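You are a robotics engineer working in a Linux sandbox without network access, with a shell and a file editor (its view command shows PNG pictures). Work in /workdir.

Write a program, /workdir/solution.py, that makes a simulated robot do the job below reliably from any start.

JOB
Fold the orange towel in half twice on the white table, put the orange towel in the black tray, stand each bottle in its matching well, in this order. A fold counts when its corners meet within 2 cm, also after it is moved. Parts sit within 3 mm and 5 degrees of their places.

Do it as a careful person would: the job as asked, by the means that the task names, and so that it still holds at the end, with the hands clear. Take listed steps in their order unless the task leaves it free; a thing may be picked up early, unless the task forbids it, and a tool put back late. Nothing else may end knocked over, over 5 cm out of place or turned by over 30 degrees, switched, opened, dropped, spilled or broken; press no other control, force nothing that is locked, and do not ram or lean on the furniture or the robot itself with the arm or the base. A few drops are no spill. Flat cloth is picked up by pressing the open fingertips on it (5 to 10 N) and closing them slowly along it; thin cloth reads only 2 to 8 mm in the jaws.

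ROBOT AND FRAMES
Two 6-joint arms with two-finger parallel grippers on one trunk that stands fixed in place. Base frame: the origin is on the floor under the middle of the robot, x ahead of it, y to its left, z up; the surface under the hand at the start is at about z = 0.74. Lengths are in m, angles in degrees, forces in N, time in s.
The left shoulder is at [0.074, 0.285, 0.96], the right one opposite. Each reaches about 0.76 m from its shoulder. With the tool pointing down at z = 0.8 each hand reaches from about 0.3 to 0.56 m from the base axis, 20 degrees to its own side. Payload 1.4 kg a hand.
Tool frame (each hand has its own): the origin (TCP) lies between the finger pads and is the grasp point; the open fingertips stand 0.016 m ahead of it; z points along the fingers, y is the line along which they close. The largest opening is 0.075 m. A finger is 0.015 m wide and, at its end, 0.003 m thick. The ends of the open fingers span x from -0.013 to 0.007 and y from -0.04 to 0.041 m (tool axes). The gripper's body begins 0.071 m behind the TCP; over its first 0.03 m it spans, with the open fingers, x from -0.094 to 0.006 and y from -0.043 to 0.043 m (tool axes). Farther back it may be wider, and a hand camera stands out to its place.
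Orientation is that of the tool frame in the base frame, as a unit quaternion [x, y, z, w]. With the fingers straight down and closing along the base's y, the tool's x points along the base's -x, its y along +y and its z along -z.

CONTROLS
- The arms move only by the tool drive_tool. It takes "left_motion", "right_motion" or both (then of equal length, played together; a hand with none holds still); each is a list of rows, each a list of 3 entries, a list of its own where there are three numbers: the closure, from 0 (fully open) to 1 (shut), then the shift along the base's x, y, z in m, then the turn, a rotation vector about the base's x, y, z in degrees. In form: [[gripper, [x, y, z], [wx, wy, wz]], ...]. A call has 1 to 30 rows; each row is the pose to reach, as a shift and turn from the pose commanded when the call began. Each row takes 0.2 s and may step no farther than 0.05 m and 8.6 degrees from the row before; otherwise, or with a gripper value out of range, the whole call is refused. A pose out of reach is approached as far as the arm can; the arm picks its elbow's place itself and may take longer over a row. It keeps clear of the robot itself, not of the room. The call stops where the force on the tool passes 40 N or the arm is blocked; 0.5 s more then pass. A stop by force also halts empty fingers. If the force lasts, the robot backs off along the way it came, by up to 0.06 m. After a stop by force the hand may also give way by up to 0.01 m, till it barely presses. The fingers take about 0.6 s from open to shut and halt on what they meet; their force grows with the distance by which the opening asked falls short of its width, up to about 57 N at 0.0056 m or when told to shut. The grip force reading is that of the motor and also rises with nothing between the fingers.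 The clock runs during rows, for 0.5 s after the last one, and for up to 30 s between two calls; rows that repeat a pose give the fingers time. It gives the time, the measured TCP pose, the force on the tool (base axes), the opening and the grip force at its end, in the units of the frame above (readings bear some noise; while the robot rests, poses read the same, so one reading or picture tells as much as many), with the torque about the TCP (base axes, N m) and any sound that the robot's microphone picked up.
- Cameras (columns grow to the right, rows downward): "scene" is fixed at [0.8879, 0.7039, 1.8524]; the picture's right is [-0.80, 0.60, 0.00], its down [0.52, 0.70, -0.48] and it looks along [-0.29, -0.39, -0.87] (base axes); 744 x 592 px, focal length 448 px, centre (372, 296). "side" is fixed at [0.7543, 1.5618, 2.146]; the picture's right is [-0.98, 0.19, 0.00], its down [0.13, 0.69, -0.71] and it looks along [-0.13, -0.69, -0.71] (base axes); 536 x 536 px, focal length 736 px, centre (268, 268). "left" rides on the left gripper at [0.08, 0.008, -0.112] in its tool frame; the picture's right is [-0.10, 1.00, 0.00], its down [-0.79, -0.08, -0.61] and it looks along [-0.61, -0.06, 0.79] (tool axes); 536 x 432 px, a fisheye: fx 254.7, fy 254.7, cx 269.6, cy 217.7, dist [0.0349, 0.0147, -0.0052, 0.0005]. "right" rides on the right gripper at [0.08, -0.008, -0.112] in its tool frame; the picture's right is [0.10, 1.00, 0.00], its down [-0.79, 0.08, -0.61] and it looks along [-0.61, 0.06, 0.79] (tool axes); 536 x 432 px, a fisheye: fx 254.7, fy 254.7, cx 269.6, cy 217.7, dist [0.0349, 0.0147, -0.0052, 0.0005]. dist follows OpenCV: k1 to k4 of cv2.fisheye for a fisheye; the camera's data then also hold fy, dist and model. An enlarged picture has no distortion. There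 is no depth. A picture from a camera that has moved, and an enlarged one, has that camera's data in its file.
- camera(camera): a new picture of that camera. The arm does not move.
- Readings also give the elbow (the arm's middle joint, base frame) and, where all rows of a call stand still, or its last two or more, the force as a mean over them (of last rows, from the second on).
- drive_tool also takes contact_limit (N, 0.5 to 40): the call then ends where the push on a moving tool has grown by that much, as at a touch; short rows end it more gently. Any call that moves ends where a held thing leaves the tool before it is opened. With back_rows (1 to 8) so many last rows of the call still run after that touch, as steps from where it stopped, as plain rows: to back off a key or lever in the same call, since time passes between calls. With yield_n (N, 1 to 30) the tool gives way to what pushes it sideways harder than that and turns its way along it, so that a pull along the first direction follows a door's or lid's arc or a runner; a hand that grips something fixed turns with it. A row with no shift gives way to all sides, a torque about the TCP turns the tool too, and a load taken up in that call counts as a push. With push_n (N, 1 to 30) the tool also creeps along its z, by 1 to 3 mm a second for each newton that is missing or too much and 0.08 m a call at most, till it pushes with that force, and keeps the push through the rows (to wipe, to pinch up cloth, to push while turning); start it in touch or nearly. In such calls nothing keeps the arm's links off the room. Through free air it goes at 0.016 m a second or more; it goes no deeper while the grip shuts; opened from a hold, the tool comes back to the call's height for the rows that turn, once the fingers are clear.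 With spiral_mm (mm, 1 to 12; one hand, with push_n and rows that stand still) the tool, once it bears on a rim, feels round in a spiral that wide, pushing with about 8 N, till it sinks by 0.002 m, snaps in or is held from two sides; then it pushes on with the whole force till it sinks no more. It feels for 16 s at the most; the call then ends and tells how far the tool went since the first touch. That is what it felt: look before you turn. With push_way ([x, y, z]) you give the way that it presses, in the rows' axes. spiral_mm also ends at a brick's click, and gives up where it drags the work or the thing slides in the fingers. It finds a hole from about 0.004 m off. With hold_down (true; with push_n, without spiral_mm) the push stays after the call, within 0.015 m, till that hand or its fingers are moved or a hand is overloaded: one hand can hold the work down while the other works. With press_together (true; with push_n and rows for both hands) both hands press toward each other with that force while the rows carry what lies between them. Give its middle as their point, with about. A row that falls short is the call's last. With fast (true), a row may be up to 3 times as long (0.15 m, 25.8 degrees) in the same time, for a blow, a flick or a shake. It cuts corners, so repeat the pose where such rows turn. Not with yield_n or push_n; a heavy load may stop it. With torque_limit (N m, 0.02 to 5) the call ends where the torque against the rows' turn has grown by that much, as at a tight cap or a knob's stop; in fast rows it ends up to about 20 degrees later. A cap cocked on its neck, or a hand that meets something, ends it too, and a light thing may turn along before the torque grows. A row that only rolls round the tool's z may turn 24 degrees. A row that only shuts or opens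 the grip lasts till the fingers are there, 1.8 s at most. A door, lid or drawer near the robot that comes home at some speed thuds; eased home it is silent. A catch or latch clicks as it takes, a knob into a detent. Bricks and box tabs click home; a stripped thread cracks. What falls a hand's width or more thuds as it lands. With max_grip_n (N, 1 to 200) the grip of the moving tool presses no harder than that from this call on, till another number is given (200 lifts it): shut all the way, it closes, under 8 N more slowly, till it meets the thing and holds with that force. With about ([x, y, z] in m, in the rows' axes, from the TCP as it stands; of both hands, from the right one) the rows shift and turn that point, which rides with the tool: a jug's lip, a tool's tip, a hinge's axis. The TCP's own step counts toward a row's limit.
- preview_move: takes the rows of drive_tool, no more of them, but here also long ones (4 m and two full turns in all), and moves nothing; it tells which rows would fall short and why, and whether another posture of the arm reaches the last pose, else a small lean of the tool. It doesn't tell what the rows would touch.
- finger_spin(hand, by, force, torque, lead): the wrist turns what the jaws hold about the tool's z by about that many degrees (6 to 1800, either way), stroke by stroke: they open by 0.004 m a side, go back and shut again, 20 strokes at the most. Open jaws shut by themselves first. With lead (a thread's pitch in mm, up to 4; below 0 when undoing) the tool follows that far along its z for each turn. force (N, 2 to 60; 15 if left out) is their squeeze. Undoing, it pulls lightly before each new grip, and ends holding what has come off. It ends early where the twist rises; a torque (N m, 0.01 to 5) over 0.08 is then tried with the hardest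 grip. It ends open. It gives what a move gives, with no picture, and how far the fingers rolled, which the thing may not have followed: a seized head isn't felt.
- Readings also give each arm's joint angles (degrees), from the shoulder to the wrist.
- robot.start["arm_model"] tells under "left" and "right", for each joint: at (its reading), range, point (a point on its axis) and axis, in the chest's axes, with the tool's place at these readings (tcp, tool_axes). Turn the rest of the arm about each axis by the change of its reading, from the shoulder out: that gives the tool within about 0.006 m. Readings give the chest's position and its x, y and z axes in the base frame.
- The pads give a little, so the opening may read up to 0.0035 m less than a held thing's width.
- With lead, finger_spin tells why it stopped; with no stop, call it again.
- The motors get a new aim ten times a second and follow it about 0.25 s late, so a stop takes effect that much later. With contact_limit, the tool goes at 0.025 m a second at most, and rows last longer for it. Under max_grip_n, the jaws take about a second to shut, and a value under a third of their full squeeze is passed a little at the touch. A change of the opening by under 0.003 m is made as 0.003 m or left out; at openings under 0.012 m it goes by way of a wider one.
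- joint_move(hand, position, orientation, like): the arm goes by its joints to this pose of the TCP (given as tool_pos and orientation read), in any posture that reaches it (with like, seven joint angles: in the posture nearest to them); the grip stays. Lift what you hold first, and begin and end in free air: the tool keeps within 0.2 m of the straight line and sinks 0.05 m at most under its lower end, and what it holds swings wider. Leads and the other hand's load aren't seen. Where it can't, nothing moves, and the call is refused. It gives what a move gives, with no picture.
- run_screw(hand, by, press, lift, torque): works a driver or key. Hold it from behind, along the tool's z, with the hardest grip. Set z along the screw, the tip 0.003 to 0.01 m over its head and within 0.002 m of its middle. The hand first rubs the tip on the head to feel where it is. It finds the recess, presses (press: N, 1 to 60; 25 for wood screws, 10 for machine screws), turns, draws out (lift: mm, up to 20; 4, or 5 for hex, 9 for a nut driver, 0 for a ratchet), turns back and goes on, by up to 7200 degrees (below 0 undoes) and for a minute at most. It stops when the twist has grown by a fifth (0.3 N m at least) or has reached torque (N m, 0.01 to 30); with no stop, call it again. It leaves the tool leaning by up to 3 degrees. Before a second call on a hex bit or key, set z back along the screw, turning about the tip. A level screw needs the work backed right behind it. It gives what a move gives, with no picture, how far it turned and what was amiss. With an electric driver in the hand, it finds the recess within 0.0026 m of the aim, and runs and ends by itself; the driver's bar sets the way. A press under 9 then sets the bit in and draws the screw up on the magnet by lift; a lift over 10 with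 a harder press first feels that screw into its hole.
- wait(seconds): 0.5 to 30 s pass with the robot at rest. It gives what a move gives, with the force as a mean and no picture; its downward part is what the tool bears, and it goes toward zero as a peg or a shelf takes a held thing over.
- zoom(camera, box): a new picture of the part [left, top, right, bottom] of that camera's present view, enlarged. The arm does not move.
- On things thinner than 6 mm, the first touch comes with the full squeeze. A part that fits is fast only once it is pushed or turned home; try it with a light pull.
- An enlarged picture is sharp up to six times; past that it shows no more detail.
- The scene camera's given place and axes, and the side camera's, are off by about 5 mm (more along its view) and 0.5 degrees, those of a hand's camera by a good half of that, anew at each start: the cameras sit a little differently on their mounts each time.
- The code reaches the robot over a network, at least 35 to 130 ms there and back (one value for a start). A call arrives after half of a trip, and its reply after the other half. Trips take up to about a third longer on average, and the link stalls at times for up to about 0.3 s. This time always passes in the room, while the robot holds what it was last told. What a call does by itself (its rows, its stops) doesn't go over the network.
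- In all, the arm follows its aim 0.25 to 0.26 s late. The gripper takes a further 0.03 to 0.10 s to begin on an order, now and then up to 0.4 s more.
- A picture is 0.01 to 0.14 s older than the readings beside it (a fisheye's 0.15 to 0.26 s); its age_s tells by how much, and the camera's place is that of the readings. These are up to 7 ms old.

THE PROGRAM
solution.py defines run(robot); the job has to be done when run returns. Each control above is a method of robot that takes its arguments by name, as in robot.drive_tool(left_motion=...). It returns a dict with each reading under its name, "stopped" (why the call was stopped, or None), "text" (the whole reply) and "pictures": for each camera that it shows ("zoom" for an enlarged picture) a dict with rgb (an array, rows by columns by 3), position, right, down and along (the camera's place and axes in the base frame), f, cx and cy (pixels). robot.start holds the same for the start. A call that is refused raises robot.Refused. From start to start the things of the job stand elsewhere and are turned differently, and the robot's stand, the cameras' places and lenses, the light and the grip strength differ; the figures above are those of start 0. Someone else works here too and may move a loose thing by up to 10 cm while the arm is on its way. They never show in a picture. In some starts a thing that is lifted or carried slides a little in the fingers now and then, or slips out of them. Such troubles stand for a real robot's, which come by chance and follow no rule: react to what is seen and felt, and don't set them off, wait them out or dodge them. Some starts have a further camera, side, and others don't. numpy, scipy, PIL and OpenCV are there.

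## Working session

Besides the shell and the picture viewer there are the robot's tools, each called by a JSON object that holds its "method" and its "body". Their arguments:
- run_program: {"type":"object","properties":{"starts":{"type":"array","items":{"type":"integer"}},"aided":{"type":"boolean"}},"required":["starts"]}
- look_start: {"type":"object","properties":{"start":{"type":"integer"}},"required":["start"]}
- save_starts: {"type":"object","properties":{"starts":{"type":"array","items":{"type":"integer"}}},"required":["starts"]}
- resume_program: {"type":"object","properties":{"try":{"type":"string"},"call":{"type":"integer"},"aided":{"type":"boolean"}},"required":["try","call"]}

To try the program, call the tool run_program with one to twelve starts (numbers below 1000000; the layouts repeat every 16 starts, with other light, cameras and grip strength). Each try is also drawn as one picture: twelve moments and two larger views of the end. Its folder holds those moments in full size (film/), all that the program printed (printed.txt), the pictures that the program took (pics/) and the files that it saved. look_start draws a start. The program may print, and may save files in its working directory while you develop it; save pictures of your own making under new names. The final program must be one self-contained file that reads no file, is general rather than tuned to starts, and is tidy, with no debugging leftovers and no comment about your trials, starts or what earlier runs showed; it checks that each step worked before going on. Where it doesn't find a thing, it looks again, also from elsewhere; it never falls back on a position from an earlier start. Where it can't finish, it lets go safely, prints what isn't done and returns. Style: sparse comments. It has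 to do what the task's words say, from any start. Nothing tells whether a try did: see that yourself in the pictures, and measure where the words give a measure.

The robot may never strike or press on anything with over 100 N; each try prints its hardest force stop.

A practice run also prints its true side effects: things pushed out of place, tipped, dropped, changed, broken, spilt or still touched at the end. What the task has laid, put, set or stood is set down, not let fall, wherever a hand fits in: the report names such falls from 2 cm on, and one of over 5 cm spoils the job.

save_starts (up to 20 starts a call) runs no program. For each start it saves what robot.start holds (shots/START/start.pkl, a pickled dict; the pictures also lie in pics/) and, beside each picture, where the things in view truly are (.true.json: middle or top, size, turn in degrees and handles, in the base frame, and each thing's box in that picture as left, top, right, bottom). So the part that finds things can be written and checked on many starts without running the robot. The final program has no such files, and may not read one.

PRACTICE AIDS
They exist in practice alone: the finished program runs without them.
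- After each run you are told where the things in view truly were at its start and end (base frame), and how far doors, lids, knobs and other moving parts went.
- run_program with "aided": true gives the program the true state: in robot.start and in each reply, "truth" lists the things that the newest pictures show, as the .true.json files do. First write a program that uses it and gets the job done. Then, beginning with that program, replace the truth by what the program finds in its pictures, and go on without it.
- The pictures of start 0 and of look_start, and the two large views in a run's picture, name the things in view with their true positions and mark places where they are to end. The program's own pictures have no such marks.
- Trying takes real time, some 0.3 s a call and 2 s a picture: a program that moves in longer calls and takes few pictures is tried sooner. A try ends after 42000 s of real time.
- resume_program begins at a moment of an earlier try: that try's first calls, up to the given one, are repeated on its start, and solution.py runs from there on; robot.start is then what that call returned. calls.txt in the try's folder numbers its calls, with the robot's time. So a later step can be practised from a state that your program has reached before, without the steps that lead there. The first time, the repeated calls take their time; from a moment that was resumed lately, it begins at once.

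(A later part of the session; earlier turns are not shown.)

{"method": "run_program", "body": {"starts": [0,1,2,3,4,5,6,7,8,10,11,13], "aided": true}}

```text
start 0: the program ran to its end; ended at 1103 s after 694 calls; force stops 0; side effects: none; picture: runs/083_start0/film.png
truly, at the start (base frame, m): orange towel middle [0.423, 0.229, 0.76], its own corners [[0.398, 0.278, 0.743], [0.293, 0.218, 0.743], [0.557, 0.095, 0.746], [0.434, 0.325, 0.747]], 35% lying open; white table top [0.55, 0.065, 0.74], turned -90.0 degrees; black tray top [0.37, -0.158, 0.744], turned -90.0 degrees; glaze bottle middle [0.266, -0.332, 0.795], turned 4.0 degrees; polish bottle middle [0.383, -0.345, 0.795], turned -53.0 degrees; sealant bottle middle [0.661, -0.224, 0.79], turned -32.0 degrees; compound bottle middle [0.274, -0.435, 0.79], turned 103.0 degrees; wax bottle middle [0.682, -0.352, 0.785], turned -171.0 degrees; black tray middle [0.37, -0.125, 0.755], turned -90.0 degrees
truly, at the end (base frame, m): orange towel middle [0.299, 0.245, 0.747], its own corners [[0.36, 0.431, 0.744], [0.377, 0.072, 0.743], [0.401, 0.067, 0.75], [0.386, 0.41, 0.751]], 52% lying open; white table top [0.55, 0.065, 0.74], turned -90.0 degrees; black tray top [0.373, -0.163, 0.744], turned -91.0 degrees; glaze bottle middle [0.266, -0.332, 0.795], turned 4.0 degrees; polish bottle middle [0.383, -0.345, 0.795], turned -53.0 degrees; sealant bottle middle [0.661, -0.224, 0.79], turned -32.0 degrees; compound bottle middle [0.274, -0.435, 0.79], turned 103.0 degrees; wax bottle middle [0.682, -0.352, 0.785], turned -171.0 degrees; black tray middle [0.373, -0.13, 0.755], turned -91.0 degrees

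start 1: the program ran to its end; ended at 1302 s after 814 calls; force stops 0; side effects: none; picture: runs/083_start1/film.png
truly, at the start (base frame, m): orange towel middle [0.506, 0.284, 0.761], its own corners [[0.497, 0.341, 0.743], [0.38, 0.297, 0.743], [0.609, 0.182, 0.745], [0.541, 0.387, 0.744]], 31% lying open; white table top [0.6, 0.065, 0.74], turned -90.0 degrees; black tray top [0.42, -0.158, 0.744], turned -90.0 degrees; glaze bottle middle [0.331, -0.355, 0.795], turned 174.0 degrees; polish bottle middle [0.449, -0.423, 0.795], turned 26.0 degrees; sealant bottle middle [0.375, -0.418, 0.79], turned -113.0 degrees; compound bottle middle [0.449, -0.331, 0.79], turned 153.0 degrees; wax bottle middle [0.698, -0.322, 0.785], turned 121.0 degrees; black tray middle [0.42, -0.125, 0.755], turned -90.0 degrees
truly, at the end (base frame, m): orange towel middle [0.567, 0.428, 0.752], its own corners [[0.412, 0.452, 0.754], [0.528, 0.614, 0.743], [0.66, 0.463, 0.743], [0.503, 0.333, 0.753]], 49% lying open; white table top [0.6, 0.065, 0.74], turned -90.0 degrees; black tray top [0.42, -0.158, 0.744], turned -90.0 degrees; glaze bottle middle [0.331, -0.355, 0.795], turned 174.0 degrees; polish bottle middle [0.449, -0.423, 0.795], turned 26.0 degrees; sealant bottle middle [0.375, -0.418, 0.79], turned -113.0 degrees; compound bottle middle [0.449, -0.331, 0.79], turned 153.0 degrees; wax bottle middle [0.698, -0.322, 0.785], turned 121.0 degrees; black tray middle [0.42, -0.125, 0.755], turned -90.0 degrees

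start 2: the program ran to its end; ended at 1477 s after 918 calls; force stops 0; side effects: none; picture: runs/083_start2/film.png
truly, at the start (base frame, m): orange towel middle [0.401, 0.299, 0.761], its own corners [[0.381, 0.376, 0.743], [0.305, 0.28, 0.743], [0.555, 0.202, 0.746], [0.42, 0.399, 0.753]], 31% lying open; white table top [0.5, 0.165, 0.74], turned -90.0 degrees; black tray top [0.32, -0.058, 0.744], turned -90.0 degrees; glaze bottle middle [0.23, -0.24, 0.795], turned -153.0 degrees; polish bottle middle [0.319, -0.304, 0.795], turned 35.0 degrees; sealant bottle middle [0.592, -0.2, 0.79], turned -62.0 degrees; compound bottle middle [0.459, -0.337, 0.79], turned 74.0 degrees; wax bottle middle [0.611, -0.043, 0.785], turned -3.0 degrees; black tray middle [0.32, -0.025, 0.755], turned -90.0 degrees; timing belt middle [0.38, -0.685, 0.751], turned 0.0 degrees; brown kit box lid flap middle [0.335, -0.791, 0.741], turned to 0.0 degrees (shut 90.0, open 0.0)
truly, at the end (base frame, m): orange towel middle [0.614, 0.299, 0.751], its own corners [[0.595, 0.531, 0.743], [0.514, 0.279, 0.755], [0.638, 0.23, 0.759], [0.481, 0.351, 0.743]], 45% lying open; white table top [0.5, 0.165, 0.74], turned -90.0 degrees; black tray top [0.32, -0.058, 0.744], turned -90.0 degrees; glaze bottle middle [0.23, -0.24, 0.795], turned -153.0 degrees; polish bottle middle [0.319, -0.304, 0.795], turned 35.0 degrees; sealant bottle middle [0.592, -0.2, 0.79], turned -62.0 degrees; compound bottle middle [0.459, -0.337, 0.79], turned 74.0 degrees; wax bottle middle [0.611, -0.043, 0.785], turned -3.0 degrees; timing belt middle [0.38, -0.685, 0.751], turned 0.0 degrees
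truly, parts that move: brown kit box lid flap turns from 90 (shut) to 0 (open) degrees: 0 at the start, 0 to 0 on the way, 0 at the end

start 3: the program ran to its end; ended at 1320 s after 818 calls; force stops 0; side effects: none; picture: runs/083_start3/film.png
truly, at the start (base frame, m): orange towel middle [0.486, 0.254, 0.76], its own corners [[0.396, 0.308, 0.743], [0.38, 0.19, 0.743], [0.67, 0.215, 0.745], [0.472, 0.356, 0.745]], 33% lying open; white table top [0.6, 0.065, 0.74], turned -90.0 degrees; black tray top [0.42, -0.158, 0.744], turned -90.0 degrees; glaze bottle middle [0.506, -0.456, 0.795], turned -60.0 degrees; polish bottle middle [0.4, -0.483, 0.795], turned 138.0 degrees; sealant bottle middle [0.682, -0.286, 0.79], turned 160.0 degrees; compound bottle middle [0.368, -0.352, 0.79], turned 158.0 degrees; wax bottle middle [0.59, -0.333, 0.785], turned 37.0 degrees; black tray middle [0.42, -0.125, 0.755], turned -90.0 degrees; timing belt middle [0.48, -0.785, 0.751], turned 0.0 degrees; brown kit box lid flap middle [0.435, -0.891, 0.741], turned to 0.0 degrees (shut 90.0, open 0.0)
truly, at the end (base frame, m): orange towel middle [0.493, 0.287, 0.751], its own corners [[0.474, 0.311, 0.743], [0.311, 0.12, 0.743], [0.438, 0.277, 0.743], [0.68, 0.447, 0.743]], 51% lying open; white table top [0.6, 0.065, 0.74], turned -90.0 degrees; black tray top [0.431, -0.158, 0.744], turned -93.0 degrees; glaze bottle middle [0.506, -0.456, 0.795], turned -60.0 degrees; polish bottle middle [0.4, -0.483, 0.795], turned 138.0 degrees; sealant bottle middle [0.682, -0.286, 0.79], turned 160.0 degrees; compound bottle middle [0.368, -0.352, 0.79], turned 158.0 degrees; wax bottle middle [0.59, -0.333, 0.785], turned 37.0 degrees; black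 tray middle [0.432, -0.125, 0.755], turned -93.0 degrees
truly, parts that move: brown kit box lid flap turns from 90 (shut) to 0 (open) degrees: 0 at the start, 0 to 0 on the way, 0 at the end

start 4: the program ran to its end; ended at 1251 s after 821 calls; force stops 0; side effects: none; picture: runs/083_start4/film.png
truly, at the start (base frame, m): orange towel middle [0.543, 0.241, 0.76], its own corners [[0.516, 0.29, 0.743], [0.416, 0.228, 0.743], [0.679, 0.142, 0.745], [0.58, 0.362, 0.744]], 34% lying open; white table top [0.65, 0.015, 0.74], turned -90.0 degrees; black tray top [0.47, -0.208, 0.744], turned -90.0 degrees; glaze bottle middle [0.37, -0.38, 0.795], turned -150.0 degrees; polish bottle middle [0.534, -0.501, 0.795], turned -34.0 degrees; sealant bottle middle [0.709, -0.353, 0.79], turned -66.0 degrees; compound bottle middle [0.383, -0.514, 0.79], turned -171.0 degrees; wax bottle middle [0.491, -0.424, 0.785], turned 53.0 degrees; black tray middle [0.47, -0.175, 0.755], turned -90.0 degrees
truly, at the end (base frame, m): orange towel middle [0.49, 0.24, 0.753], its own corners [[0.557, 0.294, 0.756], [0.52, 0.443, 0.743], [0.574, 0.289, 0.743], [0.363, 0.032, 0.743]], 47% lying open; white table top [0.65, 0.015, 0.74], turned -90.0 degrees; black tray top [0.47, -0.208, 0.744], turned -90.0 degrees; glaze bottle middle [0.37, -0.38, 0.795], turned -150.0 degrees; polish bottle middle [0.534, -0.501, 0.795], turned -34.0 degrees; sealant bottle middle [0.709, -0.353, 0.79], turned -66.0 degrees; compound bottle middle [0.383, -0.514, 0.79], turned -171.0 degrees; wax bottle middle [0.491, -0.424, 0.785], turned 53.0 degrees; black tray middle [0.47, -0.175, 0.755], turned -90.0 degrees

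start 5: the program ran to its end; ended at 1251 s after 728 calls; force stops 0; side effects: none; picture: runs/083_start5/film.png
truly, at the start (base frame, m): orange towel middle [0.368, 0.237, 0.761], its own corners [[0.336, 0.307, 0.743], [0.25, 0.215, 0.743], [0.524, 0.147, 0.746], [0.393, 0.35, 0.746]], 30% lying open; white table top [0.5, 0.015, 0.74], turned -90.0 degrees; black tray top [0.32, -0.208, 0.744], turned -90.0 degrees; glaze bottle middle [0.297, -0.411, 0.795], turned -22.0 degrees; polish bottle middle [0.202, -0.494, 0.795], turned -43.0 degrees; sealant bottle middle [0.614, -0.326, 0.79], turned 104.0 degrees; compound bottle middle [0.535, -0.355, 0.79], turned 24.0 degrees; wax bottle middle [0.464, -0.414, 0.785], turned -92.0 degrees; black tray middle [0.32, -0.175, 0.755], turned -90.0 degrees; timing belt middle [0.38, -0.835, 0.751], turned 0.0 degrees
truly, at the end (base frame, m): orange towel middle [0.547, 0.083, 0.754], its own corners [[0.68, 0.153, 0.743], [0.57, 0.175, 0.743], [0.499, 0.162, 0.791], [0.617, -0.002, 0.751]], 33% lying open; white table top [0.5, 0.015, 0.74], turned -90.0 degrees; black tray top [0.32, -0.208, 0.744], turned -90.0 degrees; glaze bottle middle [0.297, -0.411, 0.795], turned -22.0 degrees; polish bottle middle [0.202, -0.494, 0.795], turned -43.0 degrees; sealant bottle middle [0.614, -0.326, 0.79], turned 104.0 degrees; compound bottle middle [0.535, -0.355, 0.79], turned 24.0 degrees; wax bottle middle [0.464, -0.414, 0.785], turned -92.0 degrees; black tray middle [0.32, -0.175, 0.755], turned -90.0 degrees

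start 6: the program ran to its end; ended at 1098 s after 732 calls; force stops 0; side effects: none; picture: runs/083_start6/film.png
truly, at the start (base frame, m): orange towel middle [0.469, 0.289, 0.76], its own corners [[0.447, 0.352, 0.743], [0.341, 0.279, 0.743], [0.599, 0.153, 0.746], [0.488, 0.399, 0.746]], 35% lying open; white table top [0.6, 0.065, 0.74], turned -90.0 degrees; black tray top [0.42, -0.158, 0.744], turned -90.0 degrees; glaze bottle middle [0.252, -0.382, 0.795], turned -143.0 degrees; polish bottle middle [0.349, -0.343, 0.795], turned -166.0 degrees; sealant bottle middle [0.665, -0.273, 0.79], turned 138.0 degrees; compound bottle middle [0.419, -0.407, 0.79], turned -111.0 degrees; wax bottle middle [0.562, -0.37, 0.785], turned 127.0 degrees; black tray middle [0.42, -0.125, 0.755], turned -90.0 degrees; timing belt middle [0.48, -0.785, 0.751], turned 0.0 degrees; brown kit box lid flap middle [0.435, -0.891, 0.741], turned to 0.0 degrees (shut 90.0, open 0.0)
truly, at the end (base frame, m): orange towel middle [0.417, 0.214, 0.752], its own corners [[0.499, 0.424, 0.743], [0.339, 0.198, 0.743], [0.37, 0.204, 0.743], [0.464, 0.238, 0.743]], 46% lying open; white table top [0.6, 0.065, 0.74], turned -90.0 degrees; black tray top [0.435, -0.158, 0.744], turned -93.0 degrees; glaze bottle middle [0.252, -0.382, 0.795], turned -143.0 degrees; polish bottle middle [0.349, -0.343, 0.795], turned -166.0 degrees; sealant bottle middle [0.665, -0.273, 0.79], turned 138.0 degrees; compound bottle middle [0.419, -0.407, 0.79], turned -111.0 degrees; wax bottle middle [0.562, -0.37, 0.785], turned 127.0 degrees; black tray middle [0.437, -0.125, 0.755], turned -93.0 degrees
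truly, parts that move: brown kit box lid flap turns from 90 (shut) to 0 (open) degrees: 0 at the start, 0 to 0 on the way, 0 at the end

start 7: the program ran to its end; ended at 1255 s after 804 calls; force stops 0; side effects: none; picture: runs/083_start7/film.png
truly, at the start (base frame, m): orange towel middle [0.398, 0.407, 0.759], its own corners [[0.324, 0.462, 0.743], [0.294, 0.348, 0.743], [0.573, 0.357, 0.745], [0.408, 0.523, 0.743]], 31% lying open; white table top [0.55, 0.115, 0.74], turned -90.0 degrees; black tray top [0.37, -0.108, 0.744], turned -90.0 degrees; glaze bottle middle [0.327, -0.305, 0.795], turned 20.0 degrees; polish bottle middle [0.395, -0.37, 0.795], turned 10.0 degrees; sealant bottle middle [0.257, -0.414, 0.79], turned 83.0 degrees; compound bottle middle [0.481, -0.403, 0.79], turned 16.0 degrees; wax bottle middle [0.638, -0.307, 0.785], turned 86.0 degrees; black tray middle [0.37, -0.075, 0.755], turned -90.0 degrees
truly, at the end (base frame, m): orange towel middle [0.603, 0.224, 0.754], its own corners [[0.699, 0.207, 0.743], [0.658, 0.392, 0.745], [0.566, 0.272, 0.764], [0.491, 0.155, 0.75]], 37% lying open; white table top [0.55, 0.115, 0.74], turned -90.0 degrees; black tray top [0.37, -0.108, 0.744], turned -90.0 degrees; glaze bottle middle [0.327, -0.305, 0.795], turned 20.0 degrees; polish bottle middle [0.395, -0.37, 0.795], turned 10.0 degrees; sealant bottle middle [0.257, -0.414, 0.79], turned 83.0 degrees; compound bottle middle [0.481, -0.403, 0.79], turned 16.0 degrees; wax bottle middle [0.638, -0.307, 0.785], turned 86.0 degrees; timing belt middle [0.43, -0.735, 0.751], turned 0.0 degrees; black tray middle [0.37, -0.075, 0.755], turned -90.0 degrees

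start 8: the program ran to its end; ended at 1198 s after 740 calls; force stops 1, the hardest at 40 N; side effects: none; picture: runs/083_start8/film.png
truly, at the start (base frame, m): orange towel middle [0.514, 0.331, 0.757], its own corners [[0.42, 0.381, 0.743], [0.425, 0.267, 0.743], [0.696, 0.282, 0.746], [0.507, 0.446, 0.744]], 37% lying open; white table top [0.6, 0.165, 0.74], turned -90.0 degrees; black tray top [0.42, -0.058, 0.744], turned -90.0 degrees; glaze bottle middle [0.317, -0.303, 0.795], turned -42.0 degrees; polish bottle middle [0.559, -0.305, 0.795], turned 73.0 degrees; sealant bottle middle [0.497, -0.231, 0.79], turned 166.0 degrees; compound bottle middle [0.666, -0.306, 0.79], turned -68.0 degrees; wax bottle middle [0.35, -0.231, 0.785], turned 157.0 degrees; black tray middle [0.42, -0.025, 0.755], turned -90.0 degrees; timing belt middle [0.48, -0.685, 0.751], turned 0.0 degrees; brown kit box lid flap middle [0.435, -0.791, 0.741], turned to 0.0 degrees (shut 90.0, open 0.0)
truly, at the end (base frame, m): orange towel middle [0.475, 0.223, 0.755], its own corners [[0.609, 0.218, 0.743], [0.372, 0.273, 0.752], [0.469, 0.188, 0.743], [0.675, 0.262, 0.743]], 36% lying open; white table top [0.6, 0.165, 0.74], turned -90.0 degrees; black tray top [0.419, -0.06, 0.744], turned -90.0 degrees; glaze bottle middle [0.317, -0.303, 0.795], turned -42.0 degrees; polish bottle middle [0.559, -0.305, 0.795], turned 73.0 degrees; sealant bottle middle [0.497, -0.231, 0.79], turned 166.0 degrees; compound bottle middle [0.666, -0.306, 0.79], turned -68.0 degrees; wax bottle middle [0.35, -0.231, 0.785], turned 157.0 degrees; timing belt middle [0.48, -0.685, 0.751], turned 0.0 degrees
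truly, parts that move: brown kit box lid flap turns from 90 (shut) to 0 (open) degrees: 0 at the start, 0 to 0 on the way, 0 at the end

start 10: the program ran to its end; ended at 1203 s after 737 calls; force stops 0; side effects: none; picture: runs/083_start10/film.png
truly, at the start (base frame, m): orange towel middle [0.391, 0.441, 0.758], its own corners [[0.297, 0.494, 0.743], [0.282, 0.376, 0.743], [0.572, 0.387, 0.745], [0.384, 0.566, 0.743]], 36% lying open; white table top [0.5, 0.165, 0.74], turned -90.0 degrees; black tray top [0.32, -0.058, 0.744], turned -90.0 degrees; glaze bottle middle [0.537, -0.105, 0.795], turned 32.0 degrees; polish bottle middle [0.228, -0.286, 0.795], turned -157.0 degrees; sealant bottle middle [0.314, -0.278, 0.79], turned -179.0 degrees; compound bottle middle [0.374, -0.335, 0.79], turned 69.0 degrees; wax bottle middle [0.691, -0.154, 0.785], turned -141.0 degrees; black tray middle [0.32, -0.025, 0.755], turned -90.0 degrees
truly, at the end (base frame, m): orange towel middle [0.515, 0.468, 0.753], its own corners [[0.404, 0.441, 0.754], [0.655, 0.547, 0.743], [0.638, 0.647, 0.754], [0.45, 0.514, 0.764]], 33% lying open; white table top [0.5, 0.165, 0.74], turned -90.0 degrees; black tray top [0.331, -0.056, 0.744], turned -92.0 degrees; glaze bottle middle [0.537, -0.105, 0.795], turned 32.0 degrees; polish bottle middle [0.228, -0.286, 0.795], turned -157.0 degrees; sealant bottle middle [0.314, -0.278, 0.79], turned -179.0 degrees; compound bottle middle [0.374, -0.335, 0.79], turned 69.0 degrees; wax bottle middle [0.691, -0.154, 0.785], turned -141.0 degrees; timing belt middle [0.38, -0.685, 0.751], turned 0.0 degrees
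truly, parts that move: brown kit box lid flap turns from 90 (shut) to 0 (open) degrees: 0 at the start, 0 to 0 on the way, 0 at the end

start 11: the program ran to its end; ended at 1325 s after 790 calls; force stops 0; side effects: none; picture: runs/083_start11/film.png
truly, at the start (base frame, m): orange towel middle [0.482, 0.33, 0.759], its own corners [[0.441, 0.406, 0.744], [0.368, 0.296, 0.743], [0.646, 0.242, 0.745], [0.479, 0.433, 0.747]], 32% lying open; white table top [0.65, 0.115, 0.74], turned -90.0 degrees; black tray top [0.47, -0.108, 0.744], turned -90.0 degrees; glaze bottle middle [0.496, -0.403, 0.795], turned -163.0 degrees; polish bottle middle [0.49, -0.294, 0.795], turned -110.0 degrees; sealant bottle middle [0.338, -0.301, 0.79], turned 148.0 degrees; compound bottle middle [0.413, -0.314, 0.79], turned 54.0 degrees; wax bottle middle [0.42, -0.432, 0.785], turned 91.0 degrees; black tray middle [0.47, -0.075, 0.755], turned -90.0 degrees
truly, at the end (base frame, m): orange towel middle [0.447, 0.289, 0.752], its own corners [[0.455, 0.512, 0.751], [0.498, 0.382, 0.743], [0.302, 0.225, 0.745], [0.347, 0.33, 0.743]], 42% lying open; white table top [0.65, 0.115, 0.74], turned -90.0 degrees; black tray top [0.534, -0.127, 0.744], turned -71.0 degrees; glaze bottle middle [0.496, -0.403, 0.795], turned -163.0 degrees; polish bottle middle [0.49, -0.295, 0.795], turned -109.0 degrees; sealant bottle middle [0.338, -0.301, 0.79], turned 148.0 degrees; compound bottle middle [0.413, -0.314, 0.79], turned 54.0 degrees; wax bottle middle [0.42, -0.432, 0.785], turned 91.0 degrees

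start 13: the program ran to its end; ended at 1425 s after 844 calls; force stops 0; side effects: none; picture: runs/083_start13/film.png
truly, at the start (base frame, m): orange towel middle [0.463, 0.168, 0.761], its own corners [[0.446, 0.237, 0.743], [0.363, 0.152, 0.743], [0.596, 0.103, 0.743], [0.467, 0.261, 0.757]], 29% lying open; white table top [0.65, 0.015, 0.74], turned -90.0 degrees; black tray top [0.47, -0.208, 0.744], turned -90.0 degrees; glaze bottle middle [0.339, -0.383, 0.795], turned 102.0 degrees; polish bottle middle [0.507, -0.378, 0.795], turned -86.0 degrees; sealant bottle middle [0.317, -0.462, 0.79], turned 25.0 degrees; compound bottle middle [0.4, -0.479, 0.79], turned -57.0 degrees; wax bottle middle [0.639, -0.391, 0.785], turned -43.0 degrees; black tray middle [0.47, -0.175, 0.755], turned -90.0 degrees
truly, at the end (base frame, m): orange towel middle [0.649, 0.201, 0.755], its own corners [[0.556, 0.066, 0.745], [0.639, 0.165, 0.78], [0.731, 0.242, 0.745], [0.605, 0.413, 0.743]], 38% lying open; white table top [0.65, 0.015, 0.74], turned -90.0 degrees; black tray top [0.47, -0.208, 0.744], turned -90.0 degrees; glaze bottle middle [0.339, -0.383, 0.795], turned 102.0 degrees; polish bottle middle [0.507, -0.378, 0.795], turned -86.0 degrees; sealant bottle middle [0.317, -0.462, 0.79], turned 25.0 degrees; compound bottle middle [0.4, -0.479, 0.79], turned -57.0 degrees; wax bottle middle [0.639, -0.391, 0.785], turned -43.0 degrees; black tray middle [0.47, -0.175, 0.755], turned -90.0 degrees
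```

```bash
cd /workdir && ls && wc -l src/*.py && ls dev && cat dev/s_l1.py
```

```text
dev
pics
runs
shots
solution.py
src
start0
   95 src/a_geometry.py
  126 src/b_view.py
  217 src/c_things.py
  310 src/d_arm.py
  201 src/e_cloth.py
  385 src/f_towel.py
  400 src/g_bottles.py
   56 src/h_run.py
 1790 total
b.sh
base.py
batch.sh
crop.py
dbg.py
dbg2.py
e1.py
e10.py
e11.py
e12.py
e13.py
e14.py
e15.py
e16.py
e2.py
e3.py
e4.py
e5.py
e6.py
e7.py
e8.py
e9.py
last.sh
lg.sh
mk.sh
mont.py
off.py
old_f_towel_045.py
p.py
pulls.py
r.sh
s_b2.py
s_bite.py
s_bot.py
s_d2.py
s_d3.py
s_d4.py
s_dr.py
s_f1.py
s_f2.py
s_f3.py
s_f4.py
s_hang.py
s_ir.py
s_jam.py
s_kin.py
s_l1.py
s_level.py
s_rep.py
s_rot.py
s_rub.py
s_sc.py
s_st.py
s_tw.py
s_un.py
s_var.py
s_vw.py
see.py
sn.sh
snaps.sh
src_064
src_076
src_078
starts
sub.py
sum.py
t6.sh
t_cam.py
t_kin.py
t_kin2.py
t_kin3.py
t_kin4.py
t_plan.py
t_ring.py
t_ring2.py
t_shape.py
t_top.py
tail.sh
tip.py
top.py
truths.py
var.py
x_new.py


def stage(robot):
    rig, tray = cached(robot)
    job = TowelJob(rig, tray)
    for k in range(3):
        try:
            LOG('stage', 'fold_across')
            job.fold_across()
            LOG('stage', 'check')
            shape = job.survey(0.17)
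            box = shape.oblong()[0]
            LOG('oblong', sorted([dist(box[0], box[1]), dist(box[0], box[3])]), shape.oblong()[1], heading(box[1] - box[0]))
            LOG('snap', rig, at(shape.middle, 0.75), 0.23)
            for out in (45, -45):
                tip = shape.extreme(way(out)).tip
                keep_view('peer', rig.left.peer(at(tip - 0.015 * way(out), TABLE + 0.005), way(out), 0.05), tip=tip, out=out, box=box, layers=2)
        except Setback as setback:
            LOG('setback', setback)
            job.lay_off()
        if _state['calls'] > 520:
            break
```

```bash
cd /workdir && cat src/a_*.py src/b_*.py
```

```text
"""Folds a towel twice, lays it in the tray and stands the bottles in their wells."""
import contextlib
import copy
import functools
import itertools
import math
from collections import namedtuple

import cv2
import numpy as np
from scipy.optimize import least_squares
from scipy.spatial.transform import Rotation as Rot

TABLE = 0.74
MAX_OPEN = 0.075
UP = np.array([0.0, 0.0, 1.0])
DOWN_POSE = np.diag([-1.0, 1.0, -1.0])
TIPS = np.array([0.0, 0.0, 0.016])
TIP_HALF = 0.0035
PLATE = np.array([0.163, 0.44, 0.885])
CAMERA = np.array([0.08, 0.0, -0.112])
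FINGER = np.array([[0.004, 0, 0.016], [0.004, 0.003, 0.016], [-0.003, 0, 0.016], [0.006, 0.025, -0.05],
                   [0.006, 0.025, -0.065], [0.006, 0, -0.065], [-0.07, 0, -0.065]])


class Setback(Exception):
    """A step did not work out and has to be begun anew."""


def unit(v):
    v = np.asarray(v, float)
    return v / (np.linalg.norm(v, axis=-1, keepdims=True) + 1e-12)


def dist(a, b):
    return float(np.linalg.norm(np.asarray(a, float) - np.asarray(b, float)))


def at(xy, z):
    xy = np.asarray(xy, float)[..., :2]
    return np.concatenate([xy, np.broadcast_to(z, xy.shape[:-1])[..., None]], -1)


def heading(v):
    return math.degrees(math.atan2(v[1], v[0]))


def way(deg):
    return np.stack([np.cos(np.radians(deg)), np.sin(np.radians(deg))], -1)


def wrap(deg, period=360.0):
    return (deg + period / 2) % period - period / 2


def turn(axis, deg):
    return cv2.Rodrigues(unit(axis) * math.radians(deg))[0]


def swing(a, b):
    """The least turn that takes one direction into another."""
    return turn(np.cross(a, b), math.degrees(math.atan2(np.linalg.norm(np.cross(a, b)), np.dot(a, b))))


def angle(r0, r1):
    return math.degrees(math.acos(np.clip((np.trace(r0.T @ r1) - 1) / 2, -1, 1)))


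def lattice(low, high, cell):
    return np.stack(np.meshgrid(*(np.arange(a, b, cell) for a, b in zip(low, high))), -1)


def ramp(x, zero, one):
    return np.clip((x - zero) / (one - zero), 0, 1)


def tool_rot(yaw, tilt=0.0):
    """Fingers down, leaning by tilt towards yaw, closing level and across yaw."""
    return turn(UP, yaw) @ turn([0, 1, 0], -tilt) @ DOWN_POSE


def leaning(toward, deg):
    """Swings fingers that point down by deg towards a heading."""
    return turn(at(way(toward - 90), 0), deg)


def plate_gap(points):
    """Distance of points from the plate that carries the arms."""
    return np.max([points[..., 0] - PLATE[0], np.abs(points[..., 1]) - PLATE[1], points[..., 2] - PLATE[2], 0.83 - points[..., 2]], 0)


def closure(width):
    return float(np.clip(1 - width / MAX_OPEN, 0, 1))


HUES = {'orange': (19, 11, 0.42), 'red': (358, 12, 0.38), 'yellow': (44, 13, 0.4), 'green': (125, 45, 0.26), 'blue': (220, 30, 0.3)}


def balance(rgb):
    """Colour of white in a picture, from its brighter, pale pixels."""
    p = rgb.reshape(-1, 3)[::5].astype(float)
    top = p.max(1)
    p = p[(p.min(1) > 0.55 * top) & (top < 250)]
    level = p.mean(1)
    return np.median(p[level >= np.percentile(level, 60)], 0)


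class View:
    """A picture with its camera."""

    def __init__(self, pic, white):
        self.pos = np.array(pic['position'], float)
        self.rot = Rot.from_matrix(np.array([pic['right'], pic['down'], pic['along']], float).T).as_matrix()
        self.f, self.c = float(pic['f']), np.array([pic['cx'], pic['cy']], float) - 0.5
        self.k = np.array(pic['dist'], float) if pic.get('model') == 'fisheye' else None
        self.rgb = cv2.GaussianBlur((pic['rgb'] / white).astype(np.float32), (0, 0), 0.7 if self.k is not None else 1.2)
        self.hsv = cv2.cvtColor(self.rgb, cv2.COLOR_RGB2HSV)
        rows, cols = self.rgb.shape[:2]
        self.clear = np.zeros((rows, cols), np.uint8)
        self.clear[2:-2, 2:-2] = 1
        if self.k is not None:
            self.clear[np.linalg.norm(lattice((0, 0), (cols, rows), 1) - self.c, axis=-1) > 1.08 * self.f] = 0
        self.field = self.clear.copy()

    def _bent(self, t):
        k = self.k
        return t * (1 + t * t * (k[0] + t * t * (k[1] + t * t * (k[2] + t * t * k[3]))))

    def project(self, points):
        p = (np.asarray(points, float) - self.pos) @ self.rot
        if self.k is None:
            return self.c + self.f * p[..., :2] / np.maximum(p[..., 2:], 1e-2)
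        r = np.hypot(p[..., :1], p[..., 1:2]) + 1e-12
        return self.c + self.f * p[..., :2] / r * self._bent(np.minimum(np.arctan2(r, p[..., 2:]), 1.7))

    def hide(self, points, rim=0.02):
        """Marks the hull of these points as covered."""
        hull = cv2.convexHull(self.project(points).round().astype(np.int32))
        cv2.fillConvexPoly(self.clear, hull, 0)
        cv2.polylines(self.clear, [hull], True, 0, max(1, int(2 * rim * self.f)))

    def anew(self, bare=False):
        """The same picture with a mask of its own; a bare one has nothing marked as covered."""
        view = copy.copy(self)
        view.clear = (self.field if bare else self.clear).copy()
        return view

    def pick(self, image, pixels):
        u = np.asarray(pixels, np.float32)
        flat = u.reshape(-1, u.shape[-2], 2)
        out = cv2.remap(image.astype(np.float32), flat[..., 0], flat[..., 1], cv2.INTER_LINEAR)
        return out.reshape(u.shape[:-1] + image.shape[2:])

    def sample(self, image, points):
        return self.pick(image, self.project(points))

    def tint(self, name):
        """How well each pixel matches a colour, from 0 to 1."""
        hue, colour, light = np.moveaxis(self.hsv, -1, 0)
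        if name == 'black':
            return ramp(light, 0.42, 0.28) * ramp(colour * light, 0.16, 0.1)
        if name == 'white':
            return ramp(light, 0.3, 0.45) * ramp(colour, 0.36, 0.24)
        middle, span, vivid = HUES[name]
        return ramp(np.abs(wrap(hue - middle)), span + 2, span - 2) * ramp(colour, vivid - 0.08, vivid + 0.08) * ramp(light, 0.08, 0.16)

    def match(self, parts, places, least=0.7):
        """Score of a pattern at each place; a part is (weight, image, points as seen from the place)."""
        score = 0.0
        for weight, image, points in parts:
            u = self.project(places[..., None, :] + points)
            seen = self.pick(self.clear, u)
            score = score + weight * (self.pick(image, u) * seen).sum(-1) / np.maximum(seen.sum(-1), least * seen.shape[-1])
        return score

    def fit(self, outline, spread):
        """Parameters that lay a model's lines on the picture's edges, and the share that found an edge.

        outline(parameters) lists (points, sign): the left of the line is brighter (1), darker (-1) or just other (0).
        """
        spread = np.asarray(spread, float)
        logs = np.log(self.rgb + 0.08)
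        draws = np.random.default_rng(0).standard_normal((900, len(spread)))

        def trace(z):
            lines = [(self.project(points), sign) for points, sign in outline(z * spread)]
            return (np.concatenate([(u[1:] + u[:-1]) / 2 for u, _ in lines]),
                    np.concatenate([unit(np.diff(u, axis=0)) @ [[0, -1], [1, 0]] for u, _ in lines]),
                    np.concatenate([[sign] * (len(u) - 1) for u, sign in lines]))

        z, width = np.zeros(len(spread)), 1.2
        pixel = max(1.0, self.f / 450)
        for _ in range(2):
            u, normal, sign = trace(z)
            slope = np.stack([((trace(z + 0.05 * e)[0] - u) * normal).sum(1) / 0.05 for e in np.eye(len(z))]) / pixel
            seen = self.pick(self.clear, u) > 0.99
            if seen.sum() < 10:
                return z * spread, 0.0
            u, normal, sign, slope = u[seen], normal[seen], sign[seen], slope[:, seen]
            reach = int(np.clip(2.5 * width * np.linalg.norm(slope, axis=0).max(), 6, 45))
            ticks = np.arange(-reach, reach + 0.1, 0.5)
            line = u[:, None] + pixel * ticks[:, None] * normal[:, None]
            step = pixel * normal[:, None]
            ahead, behind = self.pick(logs, line + step), self.pick(logs, line - step)
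            change = np.where(sign[:, None] == 0, np.linalg.norm(ahead - behind, axis=-1),
                              sign[:, None] * (ahead.max(-1) - behind.max(-1)))
            edges = np.maximum(change, 0) / (np.abs(change) + 0.2) * self.pick(self.clear, line)
            mean, scatter = z.copy(), np.eye(len(z)) * width
            for _ in range(7):
                tries = mean + draws @ scatter
                shifts = (tries - z) @ slope
                blur = max(0.4, 0.3 * shifts.std(0).mean())
                soft = (edges[:, None] * np.exp(-0.5 * ((ticks[:, None] - ticks) / blur) ** 2)).max(-1)
                found = soft[np.arange(len(u)), np.clip(np.round(2 * (shifts + reach)).astype(int), 0, len(ticks) - 1)]
                best = np.argsort(0.5 * (tries ** 2).sum(1) - 100 * found.mean(1))[:40]
                mean = tries[best].mean(0)
                scatter = 1.3 * np.linalg.cholesky(np.cov(tries[best].T).reshape(len(z), -1) + 1e-6 * np.eye(len(z))).T
            z, width = mean, 0.5
        return z * spread, float((found[best[0]] > 0.25).mean())
```

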